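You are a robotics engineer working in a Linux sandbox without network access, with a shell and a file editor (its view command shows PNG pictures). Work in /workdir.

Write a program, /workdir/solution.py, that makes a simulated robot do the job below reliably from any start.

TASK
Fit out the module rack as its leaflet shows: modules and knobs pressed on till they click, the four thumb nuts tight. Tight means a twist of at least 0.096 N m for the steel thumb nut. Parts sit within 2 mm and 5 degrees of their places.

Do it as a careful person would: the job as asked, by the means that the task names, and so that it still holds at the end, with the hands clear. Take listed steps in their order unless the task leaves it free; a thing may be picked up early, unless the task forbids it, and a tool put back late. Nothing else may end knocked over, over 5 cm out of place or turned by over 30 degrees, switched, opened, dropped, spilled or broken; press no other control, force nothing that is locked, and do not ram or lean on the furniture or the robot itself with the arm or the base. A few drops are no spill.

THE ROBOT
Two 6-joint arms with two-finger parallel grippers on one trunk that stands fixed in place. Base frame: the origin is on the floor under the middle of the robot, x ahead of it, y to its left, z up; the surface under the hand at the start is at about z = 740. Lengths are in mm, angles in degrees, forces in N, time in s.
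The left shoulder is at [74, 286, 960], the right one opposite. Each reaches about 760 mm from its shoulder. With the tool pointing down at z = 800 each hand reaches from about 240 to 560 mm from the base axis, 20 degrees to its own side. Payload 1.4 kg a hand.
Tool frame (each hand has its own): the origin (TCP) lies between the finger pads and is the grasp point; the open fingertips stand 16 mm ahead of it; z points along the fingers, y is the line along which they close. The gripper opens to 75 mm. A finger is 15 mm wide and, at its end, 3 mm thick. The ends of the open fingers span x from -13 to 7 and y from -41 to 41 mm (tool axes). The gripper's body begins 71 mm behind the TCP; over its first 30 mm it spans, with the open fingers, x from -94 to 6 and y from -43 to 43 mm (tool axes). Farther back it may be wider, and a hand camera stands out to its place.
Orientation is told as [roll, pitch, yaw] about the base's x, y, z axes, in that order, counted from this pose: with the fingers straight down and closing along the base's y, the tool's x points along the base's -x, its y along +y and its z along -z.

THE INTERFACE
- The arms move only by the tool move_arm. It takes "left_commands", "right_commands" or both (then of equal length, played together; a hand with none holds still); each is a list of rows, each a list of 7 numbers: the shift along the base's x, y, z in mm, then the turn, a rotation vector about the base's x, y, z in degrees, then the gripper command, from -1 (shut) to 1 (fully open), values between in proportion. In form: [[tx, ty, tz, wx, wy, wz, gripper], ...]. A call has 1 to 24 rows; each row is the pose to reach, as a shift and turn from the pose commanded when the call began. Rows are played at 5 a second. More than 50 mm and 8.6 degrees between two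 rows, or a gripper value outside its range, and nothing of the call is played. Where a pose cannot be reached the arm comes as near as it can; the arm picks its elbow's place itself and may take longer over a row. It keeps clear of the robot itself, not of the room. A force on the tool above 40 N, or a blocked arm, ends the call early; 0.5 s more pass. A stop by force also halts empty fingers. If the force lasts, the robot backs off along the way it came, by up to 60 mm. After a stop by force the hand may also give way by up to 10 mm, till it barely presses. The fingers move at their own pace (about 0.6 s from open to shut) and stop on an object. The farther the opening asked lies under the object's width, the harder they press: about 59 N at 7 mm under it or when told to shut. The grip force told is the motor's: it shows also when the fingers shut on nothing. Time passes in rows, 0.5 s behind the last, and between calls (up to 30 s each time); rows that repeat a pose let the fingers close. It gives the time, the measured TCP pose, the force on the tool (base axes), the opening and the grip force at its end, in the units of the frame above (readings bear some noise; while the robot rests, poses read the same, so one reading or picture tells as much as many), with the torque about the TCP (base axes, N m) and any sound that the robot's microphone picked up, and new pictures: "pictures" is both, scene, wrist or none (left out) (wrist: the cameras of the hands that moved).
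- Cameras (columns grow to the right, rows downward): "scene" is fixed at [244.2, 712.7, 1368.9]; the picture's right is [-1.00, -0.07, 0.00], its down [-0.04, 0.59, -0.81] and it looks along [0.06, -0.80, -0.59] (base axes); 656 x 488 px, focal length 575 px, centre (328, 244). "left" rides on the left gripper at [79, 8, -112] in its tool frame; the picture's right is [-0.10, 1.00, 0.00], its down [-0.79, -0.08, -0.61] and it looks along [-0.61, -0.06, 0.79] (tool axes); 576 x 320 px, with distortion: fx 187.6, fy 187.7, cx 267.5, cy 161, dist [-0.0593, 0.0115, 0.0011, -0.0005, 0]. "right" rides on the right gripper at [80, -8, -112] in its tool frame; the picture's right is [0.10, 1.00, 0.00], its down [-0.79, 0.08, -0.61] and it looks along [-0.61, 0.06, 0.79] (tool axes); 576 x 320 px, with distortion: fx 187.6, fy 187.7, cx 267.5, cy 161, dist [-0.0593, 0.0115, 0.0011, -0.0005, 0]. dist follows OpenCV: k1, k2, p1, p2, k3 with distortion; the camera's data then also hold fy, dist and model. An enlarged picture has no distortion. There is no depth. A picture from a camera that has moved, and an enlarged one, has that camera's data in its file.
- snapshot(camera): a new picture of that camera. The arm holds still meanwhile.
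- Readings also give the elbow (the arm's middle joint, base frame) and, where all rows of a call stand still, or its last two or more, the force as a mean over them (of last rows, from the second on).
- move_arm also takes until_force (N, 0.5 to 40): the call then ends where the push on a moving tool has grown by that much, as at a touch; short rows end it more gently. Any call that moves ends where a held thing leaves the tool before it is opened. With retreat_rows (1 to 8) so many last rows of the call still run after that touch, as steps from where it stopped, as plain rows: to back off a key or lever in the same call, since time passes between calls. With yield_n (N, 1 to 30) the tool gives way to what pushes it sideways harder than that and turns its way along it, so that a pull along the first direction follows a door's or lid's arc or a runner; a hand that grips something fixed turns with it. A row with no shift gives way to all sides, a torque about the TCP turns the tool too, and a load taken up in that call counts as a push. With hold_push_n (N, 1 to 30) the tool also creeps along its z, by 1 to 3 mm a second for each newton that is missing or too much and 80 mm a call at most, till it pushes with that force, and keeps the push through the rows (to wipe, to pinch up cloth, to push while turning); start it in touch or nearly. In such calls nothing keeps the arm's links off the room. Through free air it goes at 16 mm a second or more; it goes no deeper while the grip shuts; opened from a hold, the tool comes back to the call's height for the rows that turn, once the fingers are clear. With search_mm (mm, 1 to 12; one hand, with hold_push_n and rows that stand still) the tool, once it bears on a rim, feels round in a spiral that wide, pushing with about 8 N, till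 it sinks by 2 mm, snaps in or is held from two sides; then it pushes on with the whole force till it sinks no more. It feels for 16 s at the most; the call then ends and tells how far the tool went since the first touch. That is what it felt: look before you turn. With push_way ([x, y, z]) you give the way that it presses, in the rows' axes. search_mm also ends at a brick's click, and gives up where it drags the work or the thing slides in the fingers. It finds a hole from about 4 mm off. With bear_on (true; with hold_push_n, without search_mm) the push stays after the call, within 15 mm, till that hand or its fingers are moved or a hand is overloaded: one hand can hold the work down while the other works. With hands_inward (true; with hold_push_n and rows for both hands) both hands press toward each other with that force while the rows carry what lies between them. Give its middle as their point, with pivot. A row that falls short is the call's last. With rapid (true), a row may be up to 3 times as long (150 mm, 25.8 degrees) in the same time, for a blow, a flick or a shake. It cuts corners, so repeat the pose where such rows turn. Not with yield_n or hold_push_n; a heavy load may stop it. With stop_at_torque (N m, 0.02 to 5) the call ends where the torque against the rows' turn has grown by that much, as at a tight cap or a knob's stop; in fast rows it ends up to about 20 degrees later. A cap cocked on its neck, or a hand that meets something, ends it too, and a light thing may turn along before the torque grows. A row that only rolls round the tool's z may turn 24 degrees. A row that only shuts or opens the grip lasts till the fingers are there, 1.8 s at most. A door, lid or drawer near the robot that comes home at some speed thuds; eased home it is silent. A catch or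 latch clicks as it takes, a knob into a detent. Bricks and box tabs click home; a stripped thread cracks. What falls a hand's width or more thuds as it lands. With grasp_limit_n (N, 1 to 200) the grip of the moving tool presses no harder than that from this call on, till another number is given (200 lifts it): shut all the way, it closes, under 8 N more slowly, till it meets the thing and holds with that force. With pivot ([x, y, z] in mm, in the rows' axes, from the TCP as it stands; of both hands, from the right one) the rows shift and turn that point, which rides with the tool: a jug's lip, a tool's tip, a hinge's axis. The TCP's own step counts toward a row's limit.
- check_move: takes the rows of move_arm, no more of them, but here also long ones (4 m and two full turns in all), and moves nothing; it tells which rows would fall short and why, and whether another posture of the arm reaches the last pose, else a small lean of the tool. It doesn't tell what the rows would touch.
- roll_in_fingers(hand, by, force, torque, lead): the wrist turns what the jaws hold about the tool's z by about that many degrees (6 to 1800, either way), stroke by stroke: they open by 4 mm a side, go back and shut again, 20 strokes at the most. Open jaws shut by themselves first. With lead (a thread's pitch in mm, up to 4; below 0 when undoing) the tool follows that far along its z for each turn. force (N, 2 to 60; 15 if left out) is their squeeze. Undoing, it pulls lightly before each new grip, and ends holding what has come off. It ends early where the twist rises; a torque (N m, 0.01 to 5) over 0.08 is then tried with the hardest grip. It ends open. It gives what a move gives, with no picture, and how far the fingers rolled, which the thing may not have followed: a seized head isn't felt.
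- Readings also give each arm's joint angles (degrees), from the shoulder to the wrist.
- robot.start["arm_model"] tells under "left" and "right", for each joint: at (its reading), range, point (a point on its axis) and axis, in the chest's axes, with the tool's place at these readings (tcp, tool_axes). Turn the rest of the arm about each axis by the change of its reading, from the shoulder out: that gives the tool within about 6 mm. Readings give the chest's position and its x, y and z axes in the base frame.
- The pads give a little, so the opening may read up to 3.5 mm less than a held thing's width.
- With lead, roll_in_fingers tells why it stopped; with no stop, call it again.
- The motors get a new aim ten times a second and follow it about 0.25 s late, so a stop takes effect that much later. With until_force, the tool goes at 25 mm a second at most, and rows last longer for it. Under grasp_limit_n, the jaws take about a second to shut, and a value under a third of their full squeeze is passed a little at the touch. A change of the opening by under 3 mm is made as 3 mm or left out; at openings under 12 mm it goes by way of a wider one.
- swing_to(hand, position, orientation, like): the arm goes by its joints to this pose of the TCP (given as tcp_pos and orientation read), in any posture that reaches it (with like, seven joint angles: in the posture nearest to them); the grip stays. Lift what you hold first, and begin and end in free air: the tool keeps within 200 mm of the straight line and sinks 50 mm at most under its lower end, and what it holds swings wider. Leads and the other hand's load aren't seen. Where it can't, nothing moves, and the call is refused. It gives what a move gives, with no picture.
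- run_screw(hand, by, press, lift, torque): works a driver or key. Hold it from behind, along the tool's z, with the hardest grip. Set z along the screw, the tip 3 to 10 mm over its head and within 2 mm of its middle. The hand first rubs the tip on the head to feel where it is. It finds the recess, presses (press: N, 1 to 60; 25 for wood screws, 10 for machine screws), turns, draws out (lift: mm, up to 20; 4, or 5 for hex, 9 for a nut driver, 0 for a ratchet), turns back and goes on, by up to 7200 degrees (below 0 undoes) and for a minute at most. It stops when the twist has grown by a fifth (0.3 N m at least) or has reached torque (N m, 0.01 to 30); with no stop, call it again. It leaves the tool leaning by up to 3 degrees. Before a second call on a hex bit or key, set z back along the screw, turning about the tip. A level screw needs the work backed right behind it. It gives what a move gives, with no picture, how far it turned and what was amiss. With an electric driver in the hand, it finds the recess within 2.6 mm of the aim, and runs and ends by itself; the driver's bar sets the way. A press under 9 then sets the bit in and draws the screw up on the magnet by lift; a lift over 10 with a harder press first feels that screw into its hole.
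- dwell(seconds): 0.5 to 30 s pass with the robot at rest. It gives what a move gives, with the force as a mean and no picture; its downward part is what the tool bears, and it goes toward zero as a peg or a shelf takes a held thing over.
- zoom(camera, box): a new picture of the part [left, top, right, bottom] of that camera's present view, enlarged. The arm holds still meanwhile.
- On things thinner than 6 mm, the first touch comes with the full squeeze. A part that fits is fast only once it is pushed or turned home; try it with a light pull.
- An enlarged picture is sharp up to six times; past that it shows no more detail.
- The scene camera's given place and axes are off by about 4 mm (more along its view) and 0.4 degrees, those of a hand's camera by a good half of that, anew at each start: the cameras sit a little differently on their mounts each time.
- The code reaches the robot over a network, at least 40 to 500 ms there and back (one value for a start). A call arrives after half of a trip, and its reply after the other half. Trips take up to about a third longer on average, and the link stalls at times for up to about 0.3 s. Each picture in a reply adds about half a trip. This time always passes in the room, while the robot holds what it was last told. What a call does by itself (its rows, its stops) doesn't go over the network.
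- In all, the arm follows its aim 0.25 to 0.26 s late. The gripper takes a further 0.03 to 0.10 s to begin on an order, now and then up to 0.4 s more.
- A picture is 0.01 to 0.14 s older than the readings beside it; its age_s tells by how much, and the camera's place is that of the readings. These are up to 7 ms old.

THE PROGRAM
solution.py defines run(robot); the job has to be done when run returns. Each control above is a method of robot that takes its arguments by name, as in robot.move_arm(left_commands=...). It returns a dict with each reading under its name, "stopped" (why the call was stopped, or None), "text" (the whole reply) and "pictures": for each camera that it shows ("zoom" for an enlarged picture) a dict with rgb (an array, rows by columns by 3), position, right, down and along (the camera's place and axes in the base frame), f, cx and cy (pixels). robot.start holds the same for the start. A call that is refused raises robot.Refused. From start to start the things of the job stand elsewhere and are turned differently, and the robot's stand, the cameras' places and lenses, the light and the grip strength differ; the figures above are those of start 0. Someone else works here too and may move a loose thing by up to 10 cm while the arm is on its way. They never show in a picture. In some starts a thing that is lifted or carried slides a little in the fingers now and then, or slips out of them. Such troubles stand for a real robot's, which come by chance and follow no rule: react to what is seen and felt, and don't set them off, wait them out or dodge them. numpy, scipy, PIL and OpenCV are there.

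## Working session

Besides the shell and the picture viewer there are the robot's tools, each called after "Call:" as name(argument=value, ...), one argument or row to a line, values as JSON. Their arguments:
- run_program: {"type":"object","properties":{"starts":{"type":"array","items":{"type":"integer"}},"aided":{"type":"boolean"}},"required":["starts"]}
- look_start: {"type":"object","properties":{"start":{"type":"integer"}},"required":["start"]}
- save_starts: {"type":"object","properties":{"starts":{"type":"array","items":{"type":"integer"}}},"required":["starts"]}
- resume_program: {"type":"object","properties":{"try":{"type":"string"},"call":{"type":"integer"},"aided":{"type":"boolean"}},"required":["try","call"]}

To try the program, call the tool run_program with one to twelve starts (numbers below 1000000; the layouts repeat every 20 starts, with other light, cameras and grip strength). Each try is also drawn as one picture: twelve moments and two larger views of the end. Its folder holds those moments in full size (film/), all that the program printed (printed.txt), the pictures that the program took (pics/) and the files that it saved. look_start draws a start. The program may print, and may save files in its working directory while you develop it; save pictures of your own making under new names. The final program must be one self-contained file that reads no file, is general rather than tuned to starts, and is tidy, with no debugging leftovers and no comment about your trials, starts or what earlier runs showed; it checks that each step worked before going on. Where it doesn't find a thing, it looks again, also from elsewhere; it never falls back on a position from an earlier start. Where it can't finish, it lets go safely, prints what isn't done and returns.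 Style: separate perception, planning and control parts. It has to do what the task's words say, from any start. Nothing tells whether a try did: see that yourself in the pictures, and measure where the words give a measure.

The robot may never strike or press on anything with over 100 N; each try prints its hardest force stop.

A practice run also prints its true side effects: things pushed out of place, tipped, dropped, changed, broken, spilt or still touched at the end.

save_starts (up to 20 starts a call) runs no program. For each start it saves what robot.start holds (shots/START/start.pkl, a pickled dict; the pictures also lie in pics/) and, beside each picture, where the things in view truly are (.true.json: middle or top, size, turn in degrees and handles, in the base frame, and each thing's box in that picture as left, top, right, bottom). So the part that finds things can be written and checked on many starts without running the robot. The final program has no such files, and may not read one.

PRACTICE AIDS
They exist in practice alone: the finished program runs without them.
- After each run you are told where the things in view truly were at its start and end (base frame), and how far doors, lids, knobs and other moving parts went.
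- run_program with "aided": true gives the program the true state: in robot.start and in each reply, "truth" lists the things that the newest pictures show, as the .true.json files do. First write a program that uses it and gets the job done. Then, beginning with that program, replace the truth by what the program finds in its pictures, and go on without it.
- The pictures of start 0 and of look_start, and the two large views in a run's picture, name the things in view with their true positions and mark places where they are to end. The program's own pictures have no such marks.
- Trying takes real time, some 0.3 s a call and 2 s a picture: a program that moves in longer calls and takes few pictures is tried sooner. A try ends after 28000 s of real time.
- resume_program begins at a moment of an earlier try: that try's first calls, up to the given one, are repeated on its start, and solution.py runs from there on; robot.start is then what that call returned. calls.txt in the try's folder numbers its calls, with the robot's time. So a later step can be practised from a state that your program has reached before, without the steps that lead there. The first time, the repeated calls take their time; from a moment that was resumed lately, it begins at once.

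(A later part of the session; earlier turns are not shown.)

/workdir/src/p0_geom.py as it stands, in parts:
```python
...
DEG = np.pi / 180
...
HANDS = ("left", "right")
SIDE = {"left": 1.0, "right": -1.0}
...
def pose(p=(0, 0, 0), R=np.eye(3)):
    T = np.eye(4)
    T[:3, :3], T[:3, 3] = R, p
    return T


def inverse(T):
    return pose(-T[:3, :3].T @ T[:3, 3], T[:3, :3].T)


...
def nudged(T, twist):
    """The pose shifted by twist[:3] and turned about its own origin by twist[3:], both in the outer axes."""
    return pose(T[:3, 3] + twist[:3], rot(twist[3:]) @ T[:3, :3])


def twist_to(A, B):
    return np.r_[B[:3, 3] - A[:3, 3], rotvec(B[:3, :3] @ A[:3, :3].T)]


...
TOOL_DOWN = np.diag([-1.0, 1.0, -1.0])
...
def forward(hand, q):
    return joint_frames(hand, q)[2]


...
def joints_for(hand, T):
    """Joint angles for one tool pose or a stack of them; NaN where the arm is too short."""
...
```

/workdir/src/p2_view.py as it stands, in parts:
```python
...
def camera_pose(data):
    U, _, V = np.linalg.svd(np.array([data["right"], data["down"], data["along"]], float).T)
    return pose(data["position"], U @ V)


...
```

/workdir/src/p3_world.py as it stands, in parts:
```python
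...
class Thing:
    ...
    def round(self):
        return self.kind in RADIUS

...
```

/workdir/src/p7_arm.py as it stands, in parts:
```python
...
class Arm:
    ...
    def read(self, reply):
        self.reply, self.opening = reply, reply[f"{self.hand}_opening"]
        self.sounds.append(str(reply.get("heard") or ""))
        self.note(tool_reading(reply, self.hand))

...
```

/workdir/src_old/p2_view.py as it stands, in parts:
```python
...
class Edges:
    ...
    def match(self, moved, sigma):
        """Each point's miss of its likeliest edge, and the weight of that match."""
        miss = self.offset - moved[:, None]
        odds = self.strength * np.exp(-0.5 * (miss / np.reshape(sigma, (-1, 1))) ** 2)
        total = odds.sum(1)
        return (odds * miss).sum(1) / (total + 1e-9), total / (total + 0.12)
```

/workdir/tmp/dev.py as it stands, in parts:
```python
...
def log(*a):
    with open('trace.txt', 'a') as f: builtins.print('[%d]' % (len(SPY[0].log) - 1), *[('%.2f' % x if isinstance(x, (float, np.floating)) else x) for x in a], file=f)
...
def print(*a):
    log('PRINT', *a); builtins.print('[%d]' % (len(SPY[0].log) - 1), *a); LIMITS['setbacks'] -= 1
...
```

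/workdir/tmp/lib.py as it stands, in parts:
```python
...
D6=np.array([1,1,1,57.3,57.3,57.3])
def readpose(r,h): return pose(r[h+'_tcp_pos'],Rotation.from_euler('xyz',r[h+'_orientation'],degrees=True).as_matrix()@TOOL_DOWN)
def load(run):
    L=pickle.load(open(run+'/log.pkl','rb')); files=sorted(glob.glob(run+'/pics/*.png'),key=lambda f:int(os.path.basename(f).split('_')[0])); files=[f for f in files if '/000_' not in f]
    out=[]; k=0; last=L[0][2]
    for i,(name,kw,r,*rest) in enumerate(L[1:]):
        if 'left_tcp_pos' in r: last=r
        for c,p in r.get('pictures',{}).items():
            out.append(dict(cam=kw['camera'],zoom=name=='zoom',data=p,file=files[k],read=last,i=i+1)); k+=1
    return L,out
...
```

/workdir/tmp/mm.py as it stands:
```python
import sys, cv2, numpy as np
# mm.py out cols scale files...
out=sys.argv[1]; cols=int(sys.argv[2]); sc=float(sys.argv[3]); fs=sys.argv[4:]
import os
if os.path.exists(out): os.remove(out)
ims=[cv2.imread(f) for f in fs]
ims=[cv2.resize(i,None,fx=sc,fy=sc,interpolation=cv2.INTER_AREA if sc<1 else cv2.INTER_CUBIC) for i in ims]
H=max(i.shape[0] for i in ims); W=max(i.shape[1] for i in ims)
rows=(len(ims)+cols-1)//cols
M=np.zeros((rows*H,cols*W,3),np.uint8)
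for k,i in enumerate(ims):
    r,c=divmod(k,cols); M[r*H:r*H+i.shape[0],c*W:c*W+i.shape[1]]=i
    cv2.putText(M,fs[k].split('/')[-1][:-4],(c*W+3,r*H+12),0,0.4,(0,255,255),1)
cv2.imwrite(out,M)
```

```bash
cd /workdir; export OPENBLAS_NUM_THREADS=1; cat > tmp/calls.py <<'E'
import pickle,sys,numpy as np
np.set_printoptions(precision=1,suppress=True,linewidth=200)
L=pickle.load(open(sys.argv[1]+'/log.pkl','rb')); h=sys.argv[4]
for i in range(int(sys.argv[2]),int(sys.argv[3])+1):
    n,kw,r,_=L[i]
    if h+'_tcp_pos' in r and n!='zoom':
        rows=kw.get(h+'_commands'); print(i,n,len(rows) if rows else '-',np.array(rows[-1][:6]) if rows else '','|',np.array(r[h+'_tcp_pos']),'q',np.array(r[h+'_joint angles']),'F',np.array(r[h+'_contact_force']))
E
python3 tmp/calls.py runs/028_start138 404 420 left; d=runs/028_start138; python3 tmp/mm.py tmp/m.png 2 1 $d/o0407.jpg $d/o0409.jpg $d/o0413.jpg $d/o0415.jpg $d/o0418.jpg $d/o0420.jpg;  python3 tmp/calls.py runs/032_start233 570 588 right
```

```text
405 move_arm 8 [ 4.3 -0.6 36.7 -0.6 -1.5  0.1] | [448.6 119.1 861.8] q [ 22.7  34.5   0.   85.7  58.   99.  101.8] F [ 0.2  1.2 -1.1]
406 move_arm 23 [166.4   9.7 -25.3   8.7 -16.2 -84.8] | [620.6 123.5 853.1] q [16.  70.1  0.  25.4 57.7 87.4  9.7] F [-11.6   2.4  -0.1]
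408 move_arm 9 [ -7.8   3.1 -52.4   0.3   2.4   0.9] | [608.4 128.1 787.5] q [15.9 71.9  0.  35.6 50.  87.3 10. ] F [11.7 -3.7 -0.3]
410 move_arm 6 [ 6.2 -3.2 21.9 -0.  -2.5 -0.1] | [610.4 127.2 803.1] q [15.9 69.7  0.  36.7 49.8 87.4 10. ] F [-3.8  0.9 -2. ]
411 move_arm 11 [ -2.5  -1.8 -39.7   0.8   0.8  -0.5] | [614.4 124.3 779.3] q [16.2 70.9  0.  39.9 44.3 87.7  9.9] F [ 4.1 -0.8  0.9]
412 move_arm 5 [0. 0. 0. 0. 0. 0.] | [613.9 124.2 779.5] q [16.2 70.8  0.  40.2 44.2 87.6  9.9] F [-8.1  3.6  0.7]
414 move_arm 10 [ 1.6  2.1 69.3 -0.1 -0.5  0. ] | [613.3 125.9 846. ] q [16.1 68.5  0.  29.6 56.6 87.8  9.8] F [-10.9   3.9  -1.8]
416 move_arm 7 [ 0.1  0.4 11.8 -0.1 -0.2 -0. ] | [594.9 131.5 826.6] q [16.  71.4  0.  27.1 62.  87.7  9.8] F [-10.4   3.1  -2.5]
417 swing_to -  | [597.9 130.4 834.6] q [16.  70.2  0.  27.9 61.2 87.6  9.8] F [-11.7   3.5  -1. ]
419 move_arm 14 [-68.5  95.6  33.1   5.6  -6.1  32.4] | [532.3 224.5 870.7] q [ 11.1  35.8   0.   83.3  37.8 103.8  32.8] F [ 2.5 -1.4  2.4]
570 move_arm 8 [ 4.   1.6 39.3  1.3 -1.5 -0.3] | [451.3  10.1 864.3] q [  40.7   53.2    0.    52.7   72.9   82.1 -103.2] F [-1.5 -0.5 -3.2]
571 move_arm 24 [ 145.4  -41.3   35.7   37.    29.3 -110.6] | [597.1 -27.4 914.5] q [20.1 61.3  0.  34.4 48.2 65.4  2.6] F [8.7 3.9 2.1]
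572 move_arm 6 [ 31.2  11.3 -44.3   1.3  -3.5   0. ] | [630.5 -16.3 873.5] q [20.  72.1  0.  24.4 43.2 65.1  2.6] F [-12.   -3.5   0.2]
574 move_arm 9 [-21.3 -81.2   2.1 -24.1  -6.4   5.6] | [606.1 -95.7 864.6] q [ 19.3  57.6   0.   48.3  43.1  81.2 -17.3] F [9.9 3.7 1.9]
576 move_arm 13 [ 16.5  87.1 -16.6  23.8   7.7  -4.9] | [627.6 -14.6 857. ] q [20.2 75.3  0.  21.1 44.8 65.   2.4] F [-7.6 -3.1  0.3]
578 move_arm 13 [  30.6 -124.3   21.8  -22.3   -7.7  -12.6] | [ 653.2 -133.1  873.7] q [15.4 63.4  0.  37.1 42.9 87.4 -5.5] F [-10.   -2.7  -1.5]
580 move_arm 14 [-28.7 120.5  -5.8  31.1   6.4  15.8] | [627.4 -19.2 871.4] q [17.5 66.6  0.  39.7 30.4 55.5  4.5] F [-11.1  -2.7   0.4]
582 move_arm 12 [ -3.3   1.9 -78.2  -0.6   0.5   1.7] | [624.1 -16.3 793.9] q [17.8 73.3  0.  43.5 21.8 54.8  3.4] F [-9.9 -3.4  1.5]
584 move_arm 5 [ 5.5 -6.1  3.2  0.2 -0.6 -0.6] | [626.5 -18.8 794.8] q [17.4 73.3  0.  43.4 21.5 54.6  3.2] F [-6.9 -0.9  0.7]
585 move_arm 11 [ -3.4  -3.6 -32.9  -0.3   1.4  -0.8] | [626.1 -21.  769.7] q [17.2 75.4  0.  45.1 17.7 54.5  3.4] F [-6.2 -1.8  2. ]
586 move_arm 5 [0. 0. 0. 0. 0. 0.] | [627.2 -20.4 770.5] q [17.2 75.8  0.  44.3 17.8 54.2  3.6] F [-7.6 -0.9  2.4]
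588 move_arm 11 [  5.    0.2 116.4   0.6  -1.9   0.1] | [627.4 -21.3 860.9] q [17.1 69.7  0.  35.6 33.2 54.3  3.5] F [2.6 0.  0.2]
```

View /workdir/tmp/m.png

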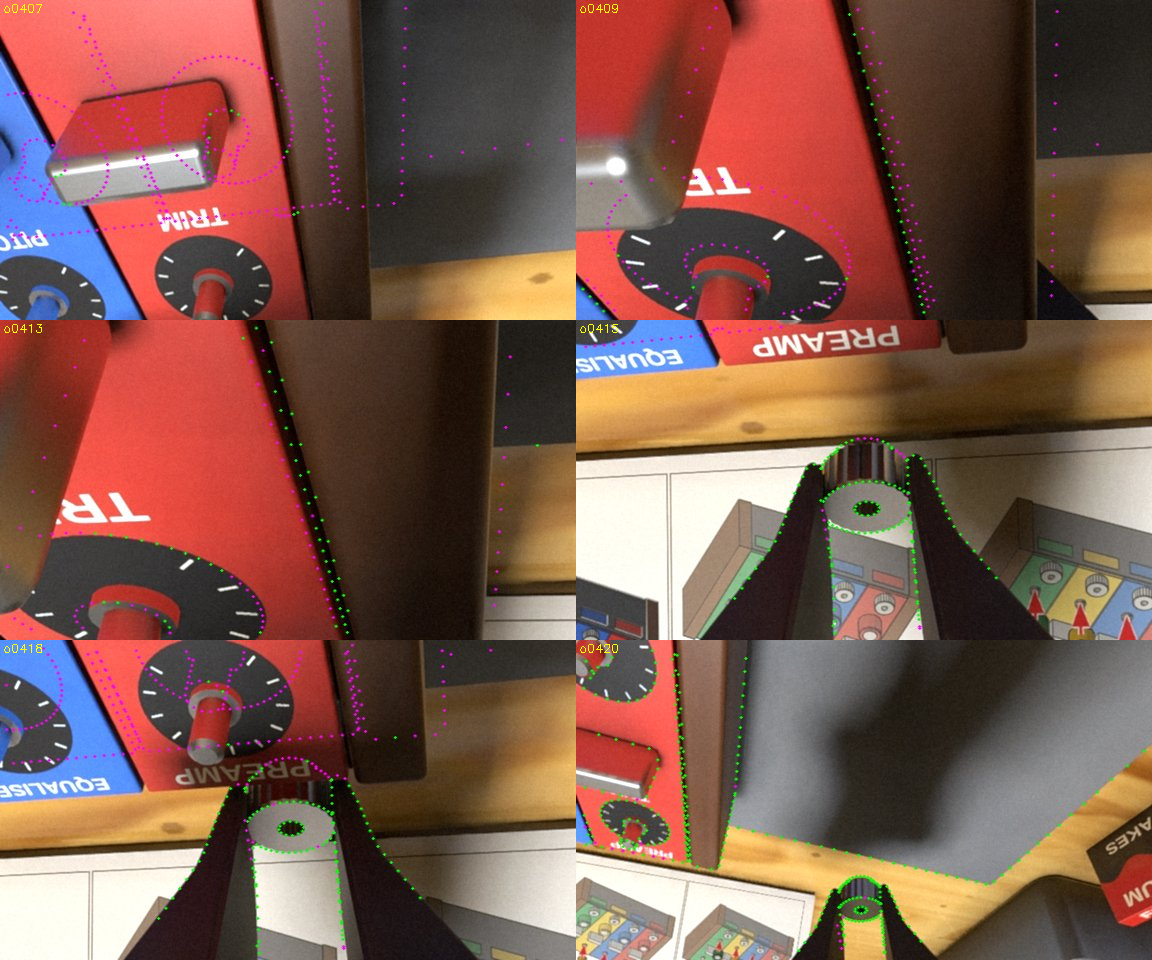

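```bash
cd /workdir; export OPENBLAS_NUM_THREADS=1; sed -n '/^SIDE\|^HANDS/,/^def joints_for/p' src/p0_geom.py | head -70; cat > tmp/kin.py <<'E'
exec(open('/workdir/tmp/lib.py').read())
L=pickle.load(open(sys.argv[1]+'/log.pkl','rb')); h=sys.argv[4]
for i in range(int(sys.argv[2]),int(sys.argv[3])+1):
    n,kw,r,_=L[i]
    if h+'_tcp_pos' in r and n!='zoom':
        T=readpose(r,h); q=joints_for(h,T); told=np.array(r[h+'_joint angles'])-[0,0,0,90,0,90,0]; qt=told[[0,1,3,4,5,6]]*[-SIDE[h],1,1,1,SIDE[h],-SIDE[h]]*DEG
        print(i,q/DEG,qt/DEG,twist_to(T,forward(h,qt))*D6)
E
python3 tmp/kin.py runs/028_start138 404 420 left;  python3 tmp/kin.py runs/032_start233 570 582 right
```

```text
HANDS = ("left", "right")
SIDE = {"left": 1.0, "right": -1.0}


def rot(vector):
    return cv2.Rodrigues(np.asarray(vector, float))[0]


def rotvec(matrix):
    return Rotation.from_matrix(matrix).as_rotvec()


def unit(v):
    return v / (np.linalg.norm(v, axis=-1, keepdims=True) + 1e-12)


def pose(p=(0, 0, 0), R=np.eye(3)):
    T = np.eye(4)
    T[:3, :3], T[:3, 3] = R, p
    return T


def inverse(T):
    return pose(-T[:3, :3].T @ T[:3, 3], T[:3, :3].T)


def carry(T, points):
    return np.asarray(points, float) @ T[:3, :3].T + T[:3, 3]


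def carry_all(poses, points):
    return points @ poses[:, :3, :3].transpose(0, 2, 1) + poses[:, None, :3, 3]


def poses_of(points, axes):
    poses = np.tile(np.eye(4), (len(axes), 1, 1))
    poses[:, :3, :3], poses[:, :3, 3] = axes, points
    return poses


def shifted(T, shift):
    """A pose, or a stack of them, moved without turning."""
    T = T.copy()
    T[..., :3, 3] += shift
    return T


def nudged(T, twist):
    """The pose shifted by twist[:3] and turned about its own origin by twist[3:], both in the outer axes."""
    return pose(T[:3, 3] + twist[:3], rot(twist[3:]) @ T[:3, :3])


def twist_to(A, B):
    return np.r_[B[:3, 3] - A[:3, 3], rotvec(B[:3, :3] @ A[:3, :3].T)]


def skew(v):
    return np.array([[0, -v[2], v[1]], [v[2], 0, -v[0]], [-v[1], v[0], 0]])


def lever(offset):
    """Turns a twist about one point into the same twist about a point that lies offset from it."""
    M = np.eye(6)
    M[:3, 3:] = -skew(offset)
    return M


def angle_between(a, b):
    return np.arccos(np.clip(unit(a) @ unit(b), -1, 1))

405 [ -22.74   34.55   -4.43   58.11    8.96 -101.84] [ -22.7   34.5   -4.3   58.     9.  -101.8] [ 0.01  0.43 -0.2   0.02 -0.04  0.  ]
406 [-16.02  70.27 -65.05  57.94  -2.57  -9.73] [-16.   70.1 -64.6  57.7  -2.6  -9.7] [-0.21  0.26 -0.59  0.    0.05 -0.01]
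408 [-15.85  71.91 -54.41  49.97  -2.74  -9.99] [-15.9  71.9 -54.4  50.   -2.7 -10. ] [-0.25 -0.32 -0.02  0.04  0.02 -0.03]
410 [-15.93  69.85 -53.61  50.03  -2.56 -10.07] [-15.9  69.7 -53.3  49.8  -2.6 -10. ] [ 0.07  0.21 -0.   -0.03 -0.07 -0.05]
411 [-16.21  70.94 -50.12  44.31  -2.21  -9.87] [-16.2  70.9 -50.1  44.3  -2.3  -9.9] [ 0.02 -0.2   0.36 -0.1  -0.    0.  ]
412 [-16.21  70.86 -50.01  44.36  -2.28  -9.96] [-16.2  70.8 -49.8  44.2  -2.4  -9.9] [-0.22 -0.18 -0.36 -0.08  0.01 -0.1 ]
414 [-16.08  68.5  -60.34  56.57  -2.25  -9.81] [-16.1  68.5 -60.4  56.6  -2.2  -9.8] [ 0.07 -0.06  0.23  0.04 -0.04 -0.  ]
416 [-16.04  71.47 -63.    62.04  -2.27  -9.89] [-16.   71.4 -62.9  62.   -2.3  -9.8] [ 0.07  0.37  0.15 -0.01 -0.01 -0.05]
417 [-16.04  70.31 -62.31  61.28  -2.36  -9.82] [-16.   70.2 -62.1  61.2  -2.4  -9.8] [-0.09  0.36  0.02 -0.03  0.03  0.01]
419 [-11.05  35.8   -6.63  37.78  13.77 -32.8 ] [-11.1  35.8  -6.7  37.8  13.8 -32.8] [ 0.22 -0.37  0.34  0.02 -0.05 -0.04]
570 [  40.65   53.28  -37.43   72.93    7.89 -103.18] [  40.7   53.2  -37.3   72.9    7.9 -103.2] [-0.51  0.21  0.08  0.    0.01  0.08]
571 [ 20.13  61.48 -55.86  48.35  24.6    2.65] [ 20.1  61.3 -55.6  48.2  24.6   2.6] [ 0.06 -0.38  0.46  0.01 -0.08  0.  ]
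572 [ 19.98  72.62 -66.63  43.76  24.83   2.63] [ 20.   72.1 -65.6  43.2  24.9   2.6] [-0.43  0.23  0.25  0.05 -0.05  0.09]
574 [ 19.26  57.64 -41.81  43.15   8.88 -17.26] [ 19.3  57.6 -41.7  43.1   8.8 -17.3] [-0.24  0.11 -0.21 -0.09 -0.01  0.04]
576 [ 20.19  75.16 -68.58  44.7   25.04   2.35] [ 20.2  75.3 -68.9  44.8  25.    2.4] [ 0.29  0.21  0.24  0.02 -0.05 -0.05]
578 [ 15.43  63.4  -52.92  42.86   2.51  -5.51] [ 15.4  63.4 -52.9  42.9   2.6  -5.5] [-0.19 -0.1  -0.19  0.06  0.08  0.02]
580 [ 17.52  66.63 -50.41  30.56  34.48   4.44] [ 17.5  66.6 -50.3  30.4  34.5   4.5] [ 0.22 -0.08  0.01  0.06 -0.03 -0.04]
582 [ 17.76  73.35 -46.64  21.83  35.22   3.46] [ 17.8  73.3 -46.5  21.8  35.2   3.4] [-0.44  0.19 -0.31 -0.06  0.    0.06]
```

```bash
cd /workdir; export OPENBLAS_NUM_THREADS=1; cat > tmp/kin2.py <<'E'
exec(open('/workdir/tmp/lib.py').read())
def chain(run,h):
    L=pickle.load(open(run+'/log.pkl','rb')); C=readpose(L[0][2],h)
    for i,(n,kw,r,_) in enumerate(L):
        if n=='swing_to' and kw['hand']==h: C=pose(kw['position'],Rotation.from_euler('xyz',kw['orientation'],degrees=True).as_matrix()@TOOL_DOWN)
        elif n=='move_arm' and h+'_commands' in kw:
            row=np.array(kw[h+'_commands'][-1]); C=nudged(C,np.r_[row[:3],row[3:6]*DEG]); C0=C
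            if r['stopped']: C=readpose(r,h)
            yield i,C0,readpose(r,h),r
if __name__=='__main__':
    h=sys.argv[4]
    for i,C,T,r in chain(sys.argv[1],h):
        if int(sys.argv[2])<=i<=int(sys.argv[3]): print(i,joints_for(h,C)/DEG,(joints_for(h,T)-joints_for(h,C))/DEG,(twist_to(C,T)*D6).round(1),r[h+'_elbow'])
E
python3 tmp/kin2.py runs/028_start138 404 420 left;  python3 tmp/kin2.py runs/032_start233 570 582 right; python3 - <<'E'
import pickle
st=pickle.load(open('shots/18/start.pkl','rb'))
for j in st['arm_model']['left']['joints'] if 'joints' in st['arm_model']['left'] else [st['arm_model']['left']]: print(j)
E
grep -n "^SHOULDER\|^UPPER\|^TCP_FROM\|^WRIST" src/p0_geom.py
```

```text
405 [ -22.83   33.39   -4.52   58.05    8.68 -101.56] [ 0.09  1.16  0.09  0.06  0.29 -0.28] [-1.6  2.4 -8.8  0.7  1.1  0.4] [215.9, 235.0, 1177.8]
406 [-15.74  71.41 -65.97  59.29  -3.05  -9.43] [-0.28 -1.15  0.91 -1.35  0.48 -0.3 ] [ 4.  -2.9  7.8 -0.1 -1.6  0.2] [318.0, 225.8, 1050.1]
408 [-15.59  70.86 -53.45  49.7   -3.07 -10.23] [-0.26  1.05 -0.95  0.27  0.33  0.24] [-0.4 -1.4 -5.4  0.5  0.2 -0.4] [321.1, 226.0, 1042.1]
410 [-15.94  68.57 -53.38  49.48  -2.37 -10.15] [ 0.01  1.28 -0.22  0.54 -0.19  0.08] [ -4.6   0.9 -11.8   0.3   1.6  -0.1] [317.0, 227.1, 1052.2]
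411 [-16.32  71.25 -49.91  44.3   -1.95  -9.81] [ 0.11 -0.31 -0.2   0.01 -0.26 -0.06] [ 1.9 -0.2  4.2 -0.4 -0.4  0.1] [319.1, 225.0, 1046.0]
412 [-16.32  71.25 -49.91  44.3   -1.95  -9.81] [ 0.11 -0.39 -0.1   0.06 -0.33 -0.15] [ 1.4 -0.3  4.4 -0.5 -0.3  0.1] [319.1, 224.9, 1047.0]
414 [-16.08  70.33 -63.75  58.55  -2.03  -9.58] [-0.   -1.84  3.4  -1.98 -0.22 -0.23] [-0.7 -0.7  1.6 -0.4 -0.3  0.1] [314.9, 226.1, 1057.2]
416 [-16.04  71.5  -68.75  62.17  -2.05  -9.54] [-0.01 -0.03  5.75 -0.12 -0.22 -0.35] [-19.2   4.5 -29.7   1.2   5.5   0.2] [320.0, 225.0, 1043.9]
419 [-10.94  36.23  -5.02  37.04  14.04 -33.11] [-0.11 -0.43 -1.62  0.74 -0.27  0.3 ] [ 5.9 -2.6 11.  -0.4 -1.2 -0.5] [231.0, 267.0, 1173.8]
570 [  40.72   52.04  -37.41   72.75    7.99 -103.21] [-0.08  1.24 -0.01  0.19 -0.1   0.03] [ -1.4  -2.5 -10.3  -1.    1.   -0.1] [236.0, -149.2, 1117.9]
571 [ 19.85  61.73 -55.3   47.65  25.09   2.92] [ 0.28 -0.25 -0.57  0.69 -0.49 -0.28] [-1.   1.2  4.2 -0.4 -0.4  0.2] [296.1, -212.8, 1087.1]
572 [ 19.85  72.55 -64.96  42.76  25.09   2.92] [ 0.13  0.07 -1.67  1.   -0.26 -0.29] [ 1.1  1.   7.4 -0.1 -0.8  0.2] [315.0, -207.0, 1040.8]
574 [ 19.09  56.93 -41.08  42.48   8.38 -17.52] [ 0.17  0.71 -0.74  0.67  0.5   0.26] [-2.   2.9 -3.6  0.3  0.8  0.2] [289.1, -219.8, 1100.9]
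576 [ 20.43  74.22 -65.45  42.77  25.42   2.78] [-0.24  0.94 -3.13  1.93 -0.39 -0.44] [ 3.  -3.1  5.4 -0.4 -0.6 -0.2] [317.9, -204.9, 1026.9]
578 [ 15.26  63.54 -53.01  42.58   2.16  -5.84] [ 0.17 -0.14  0.09  0.28  0.35  0.33] [-2.   2.7  0.4  0.4  0.4  0.1] [306.9, -232.1, 1078.1]
580 [ 17.74  67.45 -50.93  30.25  35.08   4.69] [-0.22 -0.81  0.51  0.31 -0.61 -0.25] [ 0.9 -3.9  3.9 -0.5 -0.3 -0.5] [310.0, -220.9, 1065.0]
582 [ 17.95  74.01 -46.72  21.07  35.77   3.03] [-0.18 -0.66  0.08  0.76 -0.54  0.43] [ 0.9 -2.9  4.5 -0.3  0.4 -0.8] [319.9, -217.0, 1036.0]
{'at': [28.86, 11.63, 0.0, 89.07, 78.75, 89.39, 28.7], 'range': [[-148.0, 173.0], [-88.0, 118.0], [0.0, 0.0], [2.0, 175.0], [-88.0, 88.0], [2.0, 178.0], [-118.0, 118.0]], 'point': [[60.0, 300.0, -40.9], [77.5, 290.3, 0.0], [77.5, 290.3, 0.0], [124.1, 264.6, 258.6], [344.7, 143.1, 272.1], [380.0, 123.7, 198.4], [345.5, 142.2, 162.8]], 'axis': [[0.0, 0.0, -1.0], [0.4827, 0.8758, 0.0], [0.0, 0.0, 0.0], [0.4827, 0.8758, 0.0], [0.4827, 0.8758, 0.0], [0.8758, -0.4827, 0.0097], [-0.0034, 0.014, 0.9999]], 'slides': [False, False, False, False, False, False, False], 'tcp': [301.9, 140.5, 31.6], 'tool_axes': [[-1.0, 0.0028, -0.0034], [0.0028, 0.9999, -0.0139], [0.0034, -0.014, -0.9999]]}
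119:TCP_FROM_WRIST = np.array([44.0, 0.0, 166.3])
120:SHOULDER_OUT, SHOULDER_Z, UPPER_ARM, FOREARM, FOREARM_RISE, WRIST = 20.0, 960.0, 264.0, 245.0, 60.0, 74.0
```

```bash
cd /workdir; export OPENBLAS_NUM_THREADS=1; cat > tmp/kin3.py <<'E'
exec(open('/workdir/tmp/lib.py').read())
L=pickle.load(open(sys.argv[1]+'/log.pkl','rb')); h=sys.argv[4]; st=L[0][2]; M=inverse(readpose(st,h))@camera_pose(st['pictures'][h])
for i in range(int(sys.argv[2]),int(sys.argv[3])+1):
    n,kw,r,_=L[i]
    if n=='zoom':
        T=camera_pose(r['pictures']['zoom'])@inverse(M); print(i,T[:3,3],joints_for(h,T)/DEG,twist_to(last,T)*D6,kw['box'],{k:v for k,v in r['pictures']['zoom'].items() if k in('f','cx','cy','age_s')})
    elif h+'_tcp_pos' in r: last=readpose(r,h)
E
python3 tmp/kin3.py runs/028_start138 404 420 left;  python3 tmp/kin3.py runs/032_start233 570 582 right; sed -n 1,45p src/p2_view.py
```

```text
573 [630.58 -15.98 874.56] [ 20.02  72.51 -66.61  43.74  24.78   2.66] [ 0.08  0.32  1.06  0.01 -0.11 -0.02] [139, 0, 331, 106] {'f': 516.8, 'cx': 384.2, 'cy': 472.6, 'age_s': 0.109}
575 [604.31 -95.63 862.65] [ 19.36  57.71 -41.66  43.37   8.72 -17.16] [-1.79  0.07 -1.95 -0.24  0.4  -0.06] [235, 63, 379, 143] {'f': 716.4, 'cx': 130.1, 'cy': 388.8, 'age_s': 0.106}
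577 [627.83 -13.91 857.73] [ 20.26  75.85 -70.16  45.54  24.9    2.46] [ 0.23  0.69  0.73 -0.04 -0.02 -0.09] [145, 0, 337, 106] {'f': 517.6, 'cx': 366.5, 'cy': 472.6, 'age_s': 0.096}
579 [ 652.71 -132.52  874.37] [ 15.5   63.36 -53.01  43.05   2.47  -5.46] [-0.49  0.58  0.67 -0.01  0.05  0.01] [312, 28, 456, 108] {'f': 666.8, 'cx': -153.1, 'cy': 510.0, 'age_s': 0.087}
581 [627.66 -19.02 871.58] [ 17.54  66.66 -50.5   30.56  34.39   4.52] [ 0.26  0.18  0.18 -0.01 -0.02 -0.08] [126, 0, 318, 106] {'f': 514.3, 'cx': 422.3, 'cy': 472.1, 'age_s': 0.09}


# ======================================================================================================
# Perception: pictures and edges
# ======================================================================================================

# Hue and its spread in degrees, and the least saturation, of the coloured materials in white light.
HUES = {"red": (1, 9, 0.40), "blue": (216, 20, 0.30), "yellow": (48, 6.5, 0.50), "green": (122, 24, 0.25),
        "brown": (16, 14, 0.20), "wood": (33, 8, 0.25)}
PIXEL_MIDDLE = 0.5


def material_odds(rgb):
    """How well each white-balanced colour suits each material, from 0 to 1; the materials are the last axis."""
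    flat = np.ascontiguousarray(rgb, np.float32).reshape(1, -1, 3)
    hue, saturation, value = cv2.cvtColor(np.maximum(flat, 0), cv2.COLOR_RGB2HSV)[0].T
    chroma = saturation * value
    vividness = chroma / np.minimum(value + 6, 140)             # glare adds white to a colour
    gloom = np.clip(0.9 - value / 45, 0, 0.5)                   # in deep shade any colour is possible
    odds = np.ones((len(hue), len(MATERIALS)), np.float32)
    for name, (middle, spread, least) in HUES.items():
        off = (hue - middle + 180) % 360 - 180
        odds[:, MATERIAL[name]] = np.maximum(np.exp(-0.5 * off ** 2 / (spread ** 2 + (120 / (chroma + 2)) ** 2))
                                             * np.clip(0.5 + (vividness - least) / 0.3, 0, 1), gloom)
    plain = np.clip(0.5 + (0.27 - chroma / (value + 20)) / 0.25, 0, 1)
    odds[:, MATERIAL["grey"]] = plain
    odds[:, MATERIAL["dark"]] = np.maximum(plain, np.clip(1.5 - value / 40, 0, 1)) * np.clip(2 - value / 90, 0.2, 1)
    return odds.reshape(rgb.shape[:-1] + (len(MATERIALS),))


def white_of(rgb):
    """The colour cast of a picture that shows much of the grey board: its commonest near-neutral colour."""
    colours = cv2.blur(np.asarray(rgb, np.float32), (5, 5))[::4, ::4].reshape(-1, 3)
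    colours = colours[(colours.min(1) > 45) & (colours.max(1) < 235)]
    colours /= colours.mean(1, keepdims=True)
    white = np.array([1.04, 1.0, 0.96])
    for width in np.geomspace(0.07, 0.025, 12):
        weight = np.exp(-0.5 * ((colours - white) ** 2).sum(1) / width ** 2)
        white = (weight @ colours + white) / (weight.sum() + 1)
    return white


def camera_pose(data):
    U, _, V = np.linalg.svd(np.array([data["right"], data["down"], data["along"]], float).T)
    return pose(data["position"], U @ V)Traceback (most recent call last):
  File "/workdir/tmp/kin3.py", line 6, in <module>
    T=camera_pose(r['pictures']['zoom'])@inverse(M); print(i,T[:3,3],joints_for(h,T)/DEG,twist_to(last,T)*D6,kw['box'],{k:v for k,v in r['pictures']['zoom'].items() if k in('f','cx','cy','age_s')})
                                                                                                  ^^^^
NameError: name 'last' is not defined. Did you mean: 'cast'?
```

```bash
cd /workdir; export OPENBLAS_NUM_THREADS=1; cat > tmp/st5.py <<'E'
import glob,re,pickle,numpy as np
np.set_printoptions(precision=2,suppress=True,linewidth=200)
rows=[]
for d in sorted(glob.glob('runs/028_start*')+glob.glob('runs/032_start*')+glob.glob('runs/024_start*')):
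    try: L=pickle.load(open(d+'/log.pkl','rb'))
    except Exception: continue
    q={}; el=[]
    for n,kw,r,_ in L:
        for h in('left','right'):
            if h+'_joint angles' in r: q[h[0]]=r[h+'_joint angles'][3]
        el.append(dict(q))
    for l in open(d+'/trace.txt'):
        m=re.match(r'\[(\d+)\] +see (\w) f\d+ cam \[(.*?)\](.*)',l)
        if m and 45<int(m[1])<len(el):
            sc=[float(v) for k,v in re.findall(r' (R|[a-z]m)(\d\.\d\d)',m[4].split('held')[0])]
            if sc: rows.append((el[int(m[1])][m[2]],*np.array(m[3].split(),float)[:3],max(sc),int(d.split('start')[1])))
a=np.array(rows)
for lo,hi in zip([0,26,29,32,35,38,42,46,50,60,80],[26,29,32,35,38,42,46,50,60,80,180]):
    b=a[(a[:,0]>=lo)&(a[:,0]<hi)]
    if len(b): print(lo,hi,len(b),'rms',np.sqrt((b[:,1:4]**2).mean(0)),'max',np.abs(b[:,1:4]).max(0),'poor',(b[:,4]<0.3).sum(),sorted(set(b[:,5].astype(int)))if hi<36 else '')
print(a[a[:,0]<33])
E
python3 tmp/st5.py
```

```text
0 26 17 rms [0.66 0.5  0.52] max [1.5 1.3 1.2] poor 3 [np.int64(107), np.int64(109), np.int64(112), np.int64(122), np.int64(127), np.int64(130), np.int64(138), np.int64(233)]
26 29 43 rms [0.78 0.75 0.55] max [2.5 2.3 1.5] poor 3 [np.int64(102), np.int64(104), np.int64(107), np.int64(108), np.int64(114), np.int64(116), np.int64(122), np.int64(127), np.int64(130), np.int64(133), np.int64(134), np.int64(138), np.int64(224), np.int64(226), np.int64(233)]
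29 32 45 rms [0.98 0.84 0.54] max [3.  2.  1.4] poor 1 [np.int64(102), np.int64(104), np.int64(107), np.int64(108), np.int64(110), np.int64(112), np.int64(114), np.int64(118), np.int64(122), np.int64(130), np.int64(135), np.int64(138), np.int64(139), np.int64(220), np.int64(224), np.int64(225), np.int64(228), np.int64(233)]
32 35 70 rms [0.84 0.58 0.56] max [2.4 1.5 2. ] poor 0 [np.int64(102), np.int64(104), np.int64(107), np.int64(109), np.int64(110), np.int64(112), np.int64(114), np.int64(115), np.int64(116), np.int64(118), np.int64(122), np.int64(127), np.int64(130), np.int64(133), np.int64(134), np.int64(135), np.int64(139), np.int64(221), np.int64(224), np.int64(225), np.int64(226), np.int64(228), np.int64(233)]
35 38 106 rms [0.77 0.62 0.53] max [2.8 2.6 1.6] poor 2 
38 42 177 rms [0.56 0.63 0.54] max [1.7 2.4 1.8] poor 0 
42 46 219 rms [0.6  0.85 0.43] max [3.2 3.1 1.8] poor 1 
46 50 270 rms [0.59 0.66 0.55] max [2.4 2.7 2.5] poor 0 
50 60 962 rms [0.49 0.65 0.46] max [2.4 3.3 2.4] poor 3 
60 80 2072 rms [0.48 0.46 0.45] max [2.7 3.3 2.7] poor 6 
80 180 2758 rms [0.5  0.52 0.44] max [3.8 3.6 2.7] poor 6 
[[ 28.9   -0.8   -0.6   -0.8    0.78 102.  ]
 [ 27.7   -0.     0.2   -0.1    0.86 102.  ]
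 [ 26.8   -1.1    1.3    0.1    0.8  102.  ]
 [ 29.8    0.6   -0.3    0.     0.79 102.  ]
 [ 27.8   -0.1    0.1    0.     0.84 102.  ]
 [ 29.5   -0.3    0.2   -0.1    0.83 102.  ]
 [ 27.5    0.3   -0.1   -0.3    0.83 102.  ]
 [ 30.1   -0.2    0.2    0.1    0.83 102.  ]
 [ 32.7   -1.     0.8    0.     0.8  104.  ]
 [ 27.6   -1.2   -1.    -0.4    0.78 104.  ]
 [ 32.8   -1.6   -0.2    0.2    0.81 104.  ]
 [ 27.1    0.     0.    -0.     0.2  104.  ]
 [ 28.5    0.1   -0.3   -1.5    0.48 104.  ]
 [ 31.2   -0.9    0.2    0.4    0.8  104.  ]
 [ 32.5   -0.4   -0.1    0.     0.81 104.  ]
 [ 29.7    1.1   -0.7   -0.8    0.78 107.  ]
 [ 32.6    0.7   -0.6    0.8    0.74 107.  ]
 [ 27.9   -0.    -0.3   -0.1    0.79 107.  ]
 [ 24.     0.3   -0.1    0.5    0.77 107.  ]
 [ 29.2   -0.1    0.1   -0.6    0.85 107.  ]
 [ 24.4    0.2    0.    -0.5    0.8  107.  ]
 [ 31.9   -0.1    0.2    0.9    0.82 107.  ]
 [ 28.8   -0.7    0.6   -0.4    0.84 107.  ]
 [ 27.4   -0.7    0.2    0.3    0.82 107.  ]
 [ 31.2   -0.2   -0.1    0.6    0.83 107.  ]
 [ 28.    -0.     0.1   -0.1    0.86 107.  ]
 [ 29.1   -0.4    0.     0.3    0.81 107.  ]
 [ 30.8   -0.8   -0.4    0.1    0.82 107.  ]
 [ 30.7   -0.7   -0.2    0.4    0.81 107.  ]
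 [ 27.9   -0.6   -0.2    0.     0.82 107.  ]
 [ 28.4   -0.1    2.3    0.1    0.72 108.  ]
 [ 31.4   -1.7   -0.1   -0.4    0.65 108.  ]
 [ 25.1   -0.     0.    -0.     0.74 109.  ]
 [ 30.2   -0.1    0.3    0.4    0.8  110.  ]
 [ 27.8    0.    -0.    -0.     0.74 114.  ]
 [ 28.     0.     0.     0.     0.2  114.  ]
 [ 30.9    0.    -0.2   -1.2    0.62 114.  ]
 [ 27.6   -0.3    0.    -0.7    0.48 114.  ]
 [ 27.1   -0.5    0.2    0.3    0.75 116.  ]
 [ 26.6    0.    -0.1    0.3    0.75 116.  ]
 [ 30.6    0.3   -0.7   -0.1    0.85 118.  ]
 [ 31.3   -1.2    0.4   -0.8    0.75 118.  ]
 [ 31.8    0.8    0.9   -1.4    0.31 118.  ]
 [ 31.7    0.4   -1.4   -0.2    0.79 112.  ]
 [ 29.6   -0.2   -0.4    0.5    0.79 112.  ]
 [ 31.3   -0.3   -0.6    0.     0.85 112.  ]
 [ 31.4   -0.2   -0.3   -0.     0.77 122.  ]
 [ 22.2    0.6    0.2   -0.8    0.86 122.  ]
 [ 32.    -1.     0.2   -0.5    0.81 122.  ]
 [ 24.2   -0.5    0.4    0.3    0.8  122.  ]
 [ 26.6    0.1   -0.    -0.2    0.83 122.  ]
 [ 26.4   -0.1    0.3   -0.4    0.84 122.  ]
 [ 30.    -0.4    0.1    0.1    0.82 122.  ]
 [ 27.9    0.1    0.1   -0.3    0.79 127.  ]
 [ 24.7   -1.    -0.5    0.2    0.76 127.  ]
 [ 23.2   -0.3   -0.2   -0.5    0.83 127.  ]
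 [ 32.1   -0.6   -0.6   -2.     0.83 130.  ]
 [ 27.4   -1.2   -0.1    0.4    0.78 130.  ]
 [ 26.6   -0.7    0.4   -0.1    0.81 130.  ]
 [ 26.6    0.     0.    -0.     0.82 130.  ]
 [ 31.6   -2.2   -1.7   -0.5    0.87 130.  ]
 [ 30.7    0.2    1.     0.     0.85 130.  ]
 [ 32.2   -0.5   -0.4    0.5    0.84 130.  ]
 [ 32.2   -0.     0.     0.     0.86 130.  ]
 [ 31.    -0.5    0.     0.6    0.84 130.  ]
 [ 30.5   -1.3    1.    -0.4    0.81 130.  ]
 [ 28.4   -1.3    0.3   -0.5    0.81 133.  ]
 [ 32.4   -0.5    0.3    0.6    0.8  133.  ]
 [ 26.2   -1.7    0.1    0.     0.81 133.  ]
 [ 27.5   -0.    -0.    -0.     0.72 133.  ]
 [ 26.1   -2.5   -1.6   -0.9    0.84 134.  ]
 [ 28.5    0.6   -0.2   -0.7    0.8  134.  ]
 [ 26.7    0.5   -1.7   -0.6    0.7  134.  ]
 [ 27.9   -0.8    0.1   -0.7    0.71 134.  ]
 [ 27.9   -0.     0.1    0.     0.71 134.  ]
 [ 29.4   -1.3    1.2   -0.9    0.74 135.  ]
 [ 25.4   -0.    -0.1    0.     0.06 138.  ]
 [ 29.6   -0.    -0.    -0.     0.02 138.  ]
 [ 27.9    0.1    0.     0.1    0.13 138.  ]
 [ 31.5    0.     0.1    0.8    0.83 139.  ]
 [ 25.5    0.1   -0.7    0.5    0.8  112.  ]
 [ 23.6    0.5   -0.4    0.3    0.81 112.  ]
 [ 32.3    0.1   -0.2    0.5    0.86 112.  ]
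 [ 29.1   -0.4   -0.6    0.4    0.78 112.  ]
 [ 32.     0.2    0.8    0.     0.85 112.  ]
 [ 29.5    0.3    0.3    0.3    0.82 112.  ]
 [ 22.1    0.3    0.8    0.4    0.81 112.  ]
 [ 25.4    0.3   -0.2   -0.2    0.82 112.  ]
 [ 18.     1.5    0.8   -0.2    0.79 112.  ]
 [ 31.6   -0.1   -0.1   -0.1    0.81 112.  ]
 [ 29.1   -0.6    0.8    0.3    0.79 112.  ]
 [ 27.5    0.     1.4    0.5    0.76 130.  ]
 [ 26.7   -0.4   -1.7   -0.9    0.82 130.  ]
 [ 20.7   -0.9    0.2   -1.     0.8  130.  ]
 [ 28.4   -1.1   -0.1    0.3    0.84 130.  ]
 [ 23.2   -1.4    1.3   -1.2    0.82 130.  ]
 [ 30.5   -1.    -2.     0.     0.83 220.  ]
 [ 29.5   -0.6    0.3   -0.2    0.8  224.  ]
 [ 27.2   -0.8    0.5    0.1    0.85 224.  ]
 [ 29.4   -0.8    0.2    0.     0.8  224.  ]
 [ 30.5    1.3    1.8   -0.7    0.76 225.  ]
 [ 30.6   -3.    -1.5   -0.9    0.87 225.  ]
 [ 31.3   -1.5   -0.5   -0.7    0.78 225.  ]
 [ 31.3   -0.4    0.2   -0.5    0.79 225.  ]
 [ 28.1   -0.8    1.3   -0.3    0.8  226.  ]
 [ 32.8   -0.     0.5    0.4    0.8  228.  ]
 [ 29.2   -0.8    1.6   -0.2    0.85 228.  ]
 [ 30.7   -1.7    1.7   -0.5    0.78 233.  ]
 [ 27.8   -1.1    0.    -1.4    0.76 233.  ]
 [ 28.9   -0.5    0.4   -0.9    0.79 233.  ]
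 [ 32.8    0.3    0.2   -0.1    0.8  233.  ]
 [ 32.7    0.4    0.1    0.3    0.8  233.  ]
 [ 32.3   -1.8   -1.5   -0.4    0.68 233.  ]
 [ 32.9   -0.7    0.7    0.4    0.8  233.  ]
 [ 24.4    0.1   -0.     0.     0.09 233.  ]
 [ 21.1    0.1   -0.     0.     0.04 233.  ]
 [ 28.4   -1.3   -1.4   -0.4    0.84 233.  ]
 [ 31.    -1.8   -1.6    0.2    0.8  233.  ]
 [ 32.9   -1.1   -1.5    0.     0.8  233.  ]
 [ 31.9   -1.7   -0.7   -0.9    0.78 233.  ]
 [ 29.4   -0.4    0.7   -0.1    0.86 233.  ]
 [ 27.3   -1.2    0.5   -1.4    0.84 233.  ]]
```

```bash
cd /workdir; export OPENBLAS_NUM_THREADS=1; cat > tmp/st6.py <<'E'
exec(open('/workdir/tmp/kin2.py').read().split("\nif __name__")[0])
def hp(T): return 'yaw%.0f tilt%.0f roll%.0f' % (np.arctan2(-T[0, 1], T[1, 1]) / DEG, np.arcsin(-T[2, 0]) / DEG, np.arcsin(T[2, 1]) / DEG)
for d in sorted(glob.glob('runs/02[4-9]_start*')+glob.glob('runs/03*_start*')):
    if not os.path.exists(d+'/log.pkl') or "robot's body" not in open(d+'/trace.txt').read(): continue
    for h in HANDS:
        for i,C,T,r in chain(d,h):
            t=[v for k,v in r.items() if 'reach' in k]
            if t and 'body' in t[0]: print(d[5:],i,h,C[:3,3].round(),hp(C),(joints_for(h,C)/DEG).round(),'at',T[:3,3].round(),t[0][:12],t[0][-28:])
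E
python3 tmp/st6.py; python3 tmp/calls.py runs/032_start223 39 44 left
```

```text
028_start120 902 left [169. 260. 788.] yaw-4 tilt-26 roll2 [-13.  24.  48.  43.  -2.  -9.] at [181. 266. 817.] row 5 (row 5  by 11.0 mm and 0.0 degrees)
028_start120 907 left [169. 263. 787.] yaw-4 tilt-27 roll1 [-12.  25.  48.  43.  -3.  -7.] at [181. 263. 814.] row 5 (row 5 t by 7.0 mm and 0.0 degrees)
028_start120 912 left [169. 262. 787.] yaw-6 tilt-26 roll4 [-15.  24.  48.  43.  -1. -10.] at [180. 262. 814.] row 5 (row 5 t by 8.0 mm and 0.0 degrees)
028_start120 917 left [169. 262. 786.] yaw-3 tilt-26 roll2 [-12.  24.  49.  43.  -2.  -9.] at [181. 264. 812.] row 5 (row 5 t by 5.0 mm and 0.0 degrees)
028_start120 922 left [169. 263. 787.] yaw-2 tilt-28 roll2 [-11.  27.  47.  45.  -3.  -9.] at [181. 264. 811.] row 5 (row 5 t by 5.0 mm and 0.0 degrees)
028_start120 927 left [168. 263. 786.] yaw-5 tilt-28 roll2 [-13.  27.  47.  44.  -2.  -8.] at [181. 262. 812.] row 5 (row 5 t by 7.0 mm and 0.0 degrees)
028_start120 932 left [169. 263. 786.] yaw-5 tilt-28 roll1 [-12.  26.  47.  44.  -3.  -7.] at [182. 265. 811.] row 5 (row 5 t by 5.0 mm and 0.0 degrees)
032_start223 42 left [257. 275. 869.] yaw-2 tilt20 roll2 [ -9. -21.  58.  34.   4.  -7.] at [269. 298. 896.] row 8 (row 8 t by 4.0 mm and 1.0 degrees)
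39 move_arm -  | [ 179.2  412.3 1056.8] q [-42.4 -25.2   0.  105.4  83.6  91.    0.5] F [2.2 0.  0.9]
41 move_arm -  | [ 179.   412.2 1056.7] q [-42.5 -25.2   0.  105.4  83.6  91.    0.5] F [1.7 0.7 1.4]
42 move_arm 13 [  80.3 -133.1 -188.9    2.8   -3.9  -44.6] | [268.9 297.6 895.9] q [  2.2 -21.7   0.  141.4  39.6  93.2   5.1] F [5.3 0.5 3. ]
43 swing_to -  | [268.8 297.6 896.3] q [  2.2 -21.8   0.  141.4  39.7  93.3   5.1] F [-1.3  0.4  1. ]
44 move_arm 12 [-88.8 110.3 165.9  -3.1   3.2  38. ] | [ 178.3  407.7 1057.7] q [-42.4 -26.3   0.  105.7  83.8  89.9  -0.4] F [ 1. -2. -3.]
```

```bash
cd /workdir; export OPENBLAS_NUM_THREADS=1; d=runs/032_start220; awk -F'[][]' '$2>=855 && $2<=900' $d/trace.txt | grep -v "verdict" | cut -c1-170;  python3 tmp/mm.py tmp/m.png 2 1 $(for n in $(seq 858 886); do [ -f $d/o0$n.jpg ] && echo $d/o0$n.jpg; done | head -8); sed -n '/^JOINT_LOW/,+2p' src/p0_geom.py
```

```text
[855]    press (3.0,) [ 0.9  0.2  0.5  0.4 -0.5 -0.2] gap [1.  0.3 2.9] F[-1.5 -0.9  1.4] Mz -0.04 op 14.5
[856]     ! {'heard': 'snap'}
[856]    press (14, 0.0) [ 0.7  0.5  1.2  0.3 -0.4 -0.1] gap [0.8 0.6 1.2] F[-0.3 -1.1 -1.1] Mz 0.04 op 14.5
[857]    fingers F[ 0.3  0.3 -0.1] Mz -0.03 op 23.8 moved [ 0.5  0.3 -0.3]
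[857]  MOUNTED yellow small knob True 1975.50
[858]    go [ 0.8  0.7 -0.   0.1 -0.2  0.2]
[859]     see r f737 cam [ 0.   0.4 -0.7 -0.1  0.1  0. ] B0.85 bm0.77 ym0.75 gm0.79 ylk0.84 bsk0.66 ysk0.70
[859]    height 0.15
[859] FIT small yellow True 1977.80 cpu 3.10
[859]  PLAN green small knob via cost 23.7/7.8 left w16/32 yaw2 tilt-25 roll7 -> [-111.  202.    7.] a90 yaw72 tilt-26 roll0 cpu 1
[859]  SNATCH green small knob 7.85 left cost 1.38 w16/28 yaw-3 tilt-27 roll1
[863]     see l f533 cam [-0.1 -0.6 -0.1 -0.2  0.1 -0. ] B0.85 gsk0.57
[864]    go [-1.2  0.7  0.1 -0.2  0.4 -0. ]
[865]     see l f737 cam [ 0.6 -0.   0.1 -0.  -0.   0. ] gsk0.06
[865] PRINT Setback: the green small knob is not as it was last seen.
[868]     see l f661 cam [ 0.2  0.4 -0.2  0.   0.  -0. ] B0.83
[870]     see l f711 cam [-0.1 -0.1 -0.1 -0.1 -0.  -0.1] B0.82
[870]  examined green small knob REFUTED [-241.2  295.3   -2.6]
[872]     see l f350 cam [-0.3  0.2  0.1  0.   0.   0. ] B0.82
[872] SEARCHED 1 2015.20 cpu 0.65
[874]     see l f689 cam [ 0.3  0.  -0.1  0.  -0.1  0.1] B0.79
[874]  examined green small knob [-236.2  238.9   -2. ] a89 0.70
[874]  PLAN green small knob via cost 21.1/12.6 left w16/32 yaw10 tilt-24 roll-7 -> [-143.  153.    3.] a20 yaw-119 tilt44 roll0 cpu 1
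[874]  SNATCH green small knob 12.62 left cost 2.42 w22/32 yaw-10 tilt-22 roll5
[876]     see l f529 cam [-0.  -0.2  0.   0.   0.   0.1] B0.81 gsk0.62
[877]    go [-0.9  0.7  0.4  0.3 -0.   0.3]
[878]     see l f737 cam [-0.8  0.  -0.2  0.   0.  -0. ] B0.83 gsk0.13
[878] PRINT Setback: the green small knob is not as it was last seen.
[881]     see l f687 cam [ 0.6  0.  -0.1 -0.  -0.  -0.1] B0.75
[886]     see r f657 cam [-0.1 -0.   0.1  0.   0.   0. ] B0.85
[886]  examined green small knob [-236.8  239.3   -2.4] a90 0.70
[886]  PLAN green small knob via cost 21.8/13.3 left w16/32 yaw10 tilt-24 roll-7 -> [-124.   12.    3.] a20 yaw-67 tilt44 roll0 cpu 1
[886]  SNATCH green small knob 13.25 left cost 5.82 w16/24 yaw26 tilt-35 roll-10
[890]     see l f535 cam [-0.   0.1  0.1  0.   0.   0. ] B0.84 gsk0.64
[891]    go [ 0.7  0.8  0.2 -0.1  0.3  0.3]
[892]     see l f737 cam [-1.1  0.1 -0.1  0.   0.   0. ] B0.74 gsk0.54
[893]    dip [ 2.3 -0.5  5.3  0.   0.2 -0.1] F[2.3 1.4 8.5] Mz -0.07 op 23.8
[894]    dip [ 2.1 -0.8  7.5  0.  -0.1 -0.1] F[ 2.9  1.9 11.9] Mz -0.17 op 23.4
[895]    dip [ 3.2 -1.1  7.6  0.  -0.  -0.1] F[ 3.3  1.4 13.2] Mz -0.06 op 23.4
[896]    dip [ 2.7  0.2  7.6  0.1  0.1 -0.1] F[ 3.7 -0.5 13.5] Mz -0.17 op 23.4
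[897]    fingers F[ 2.7  0.5 12.1] Mz -0.09 op 13.5 moved [-0.4  0.6 -1. ]
[898]     see l f740 cam [-0.  0. -0. -0.  0.  0.] gsk0.64 held [ 1.3  0.5  1.   0.5 -1.4 -0.6]
[900]     see l f740 cam [-0.1  0.4  0.2  0.1  0.  -0. ] B0.81 gsk0.80 held [ 0.3  0.4 -0.2 -0.4  0.3  0.6]
[900]  PLAN green small knob via cost 8.9/5.8 left w16/24 yaw26 tilt-35 roll-10 -> [-42. 179.  -0.] a0 yaw21 tilt54 roll-1 cpu 0
JOINT_LOW = np.array([-140, -84, -66, -86, -84, -115]) * DEG
JOINT_HIGH = np.array([140, 114, 82, 86.5, 84, 115]) * DEG
```

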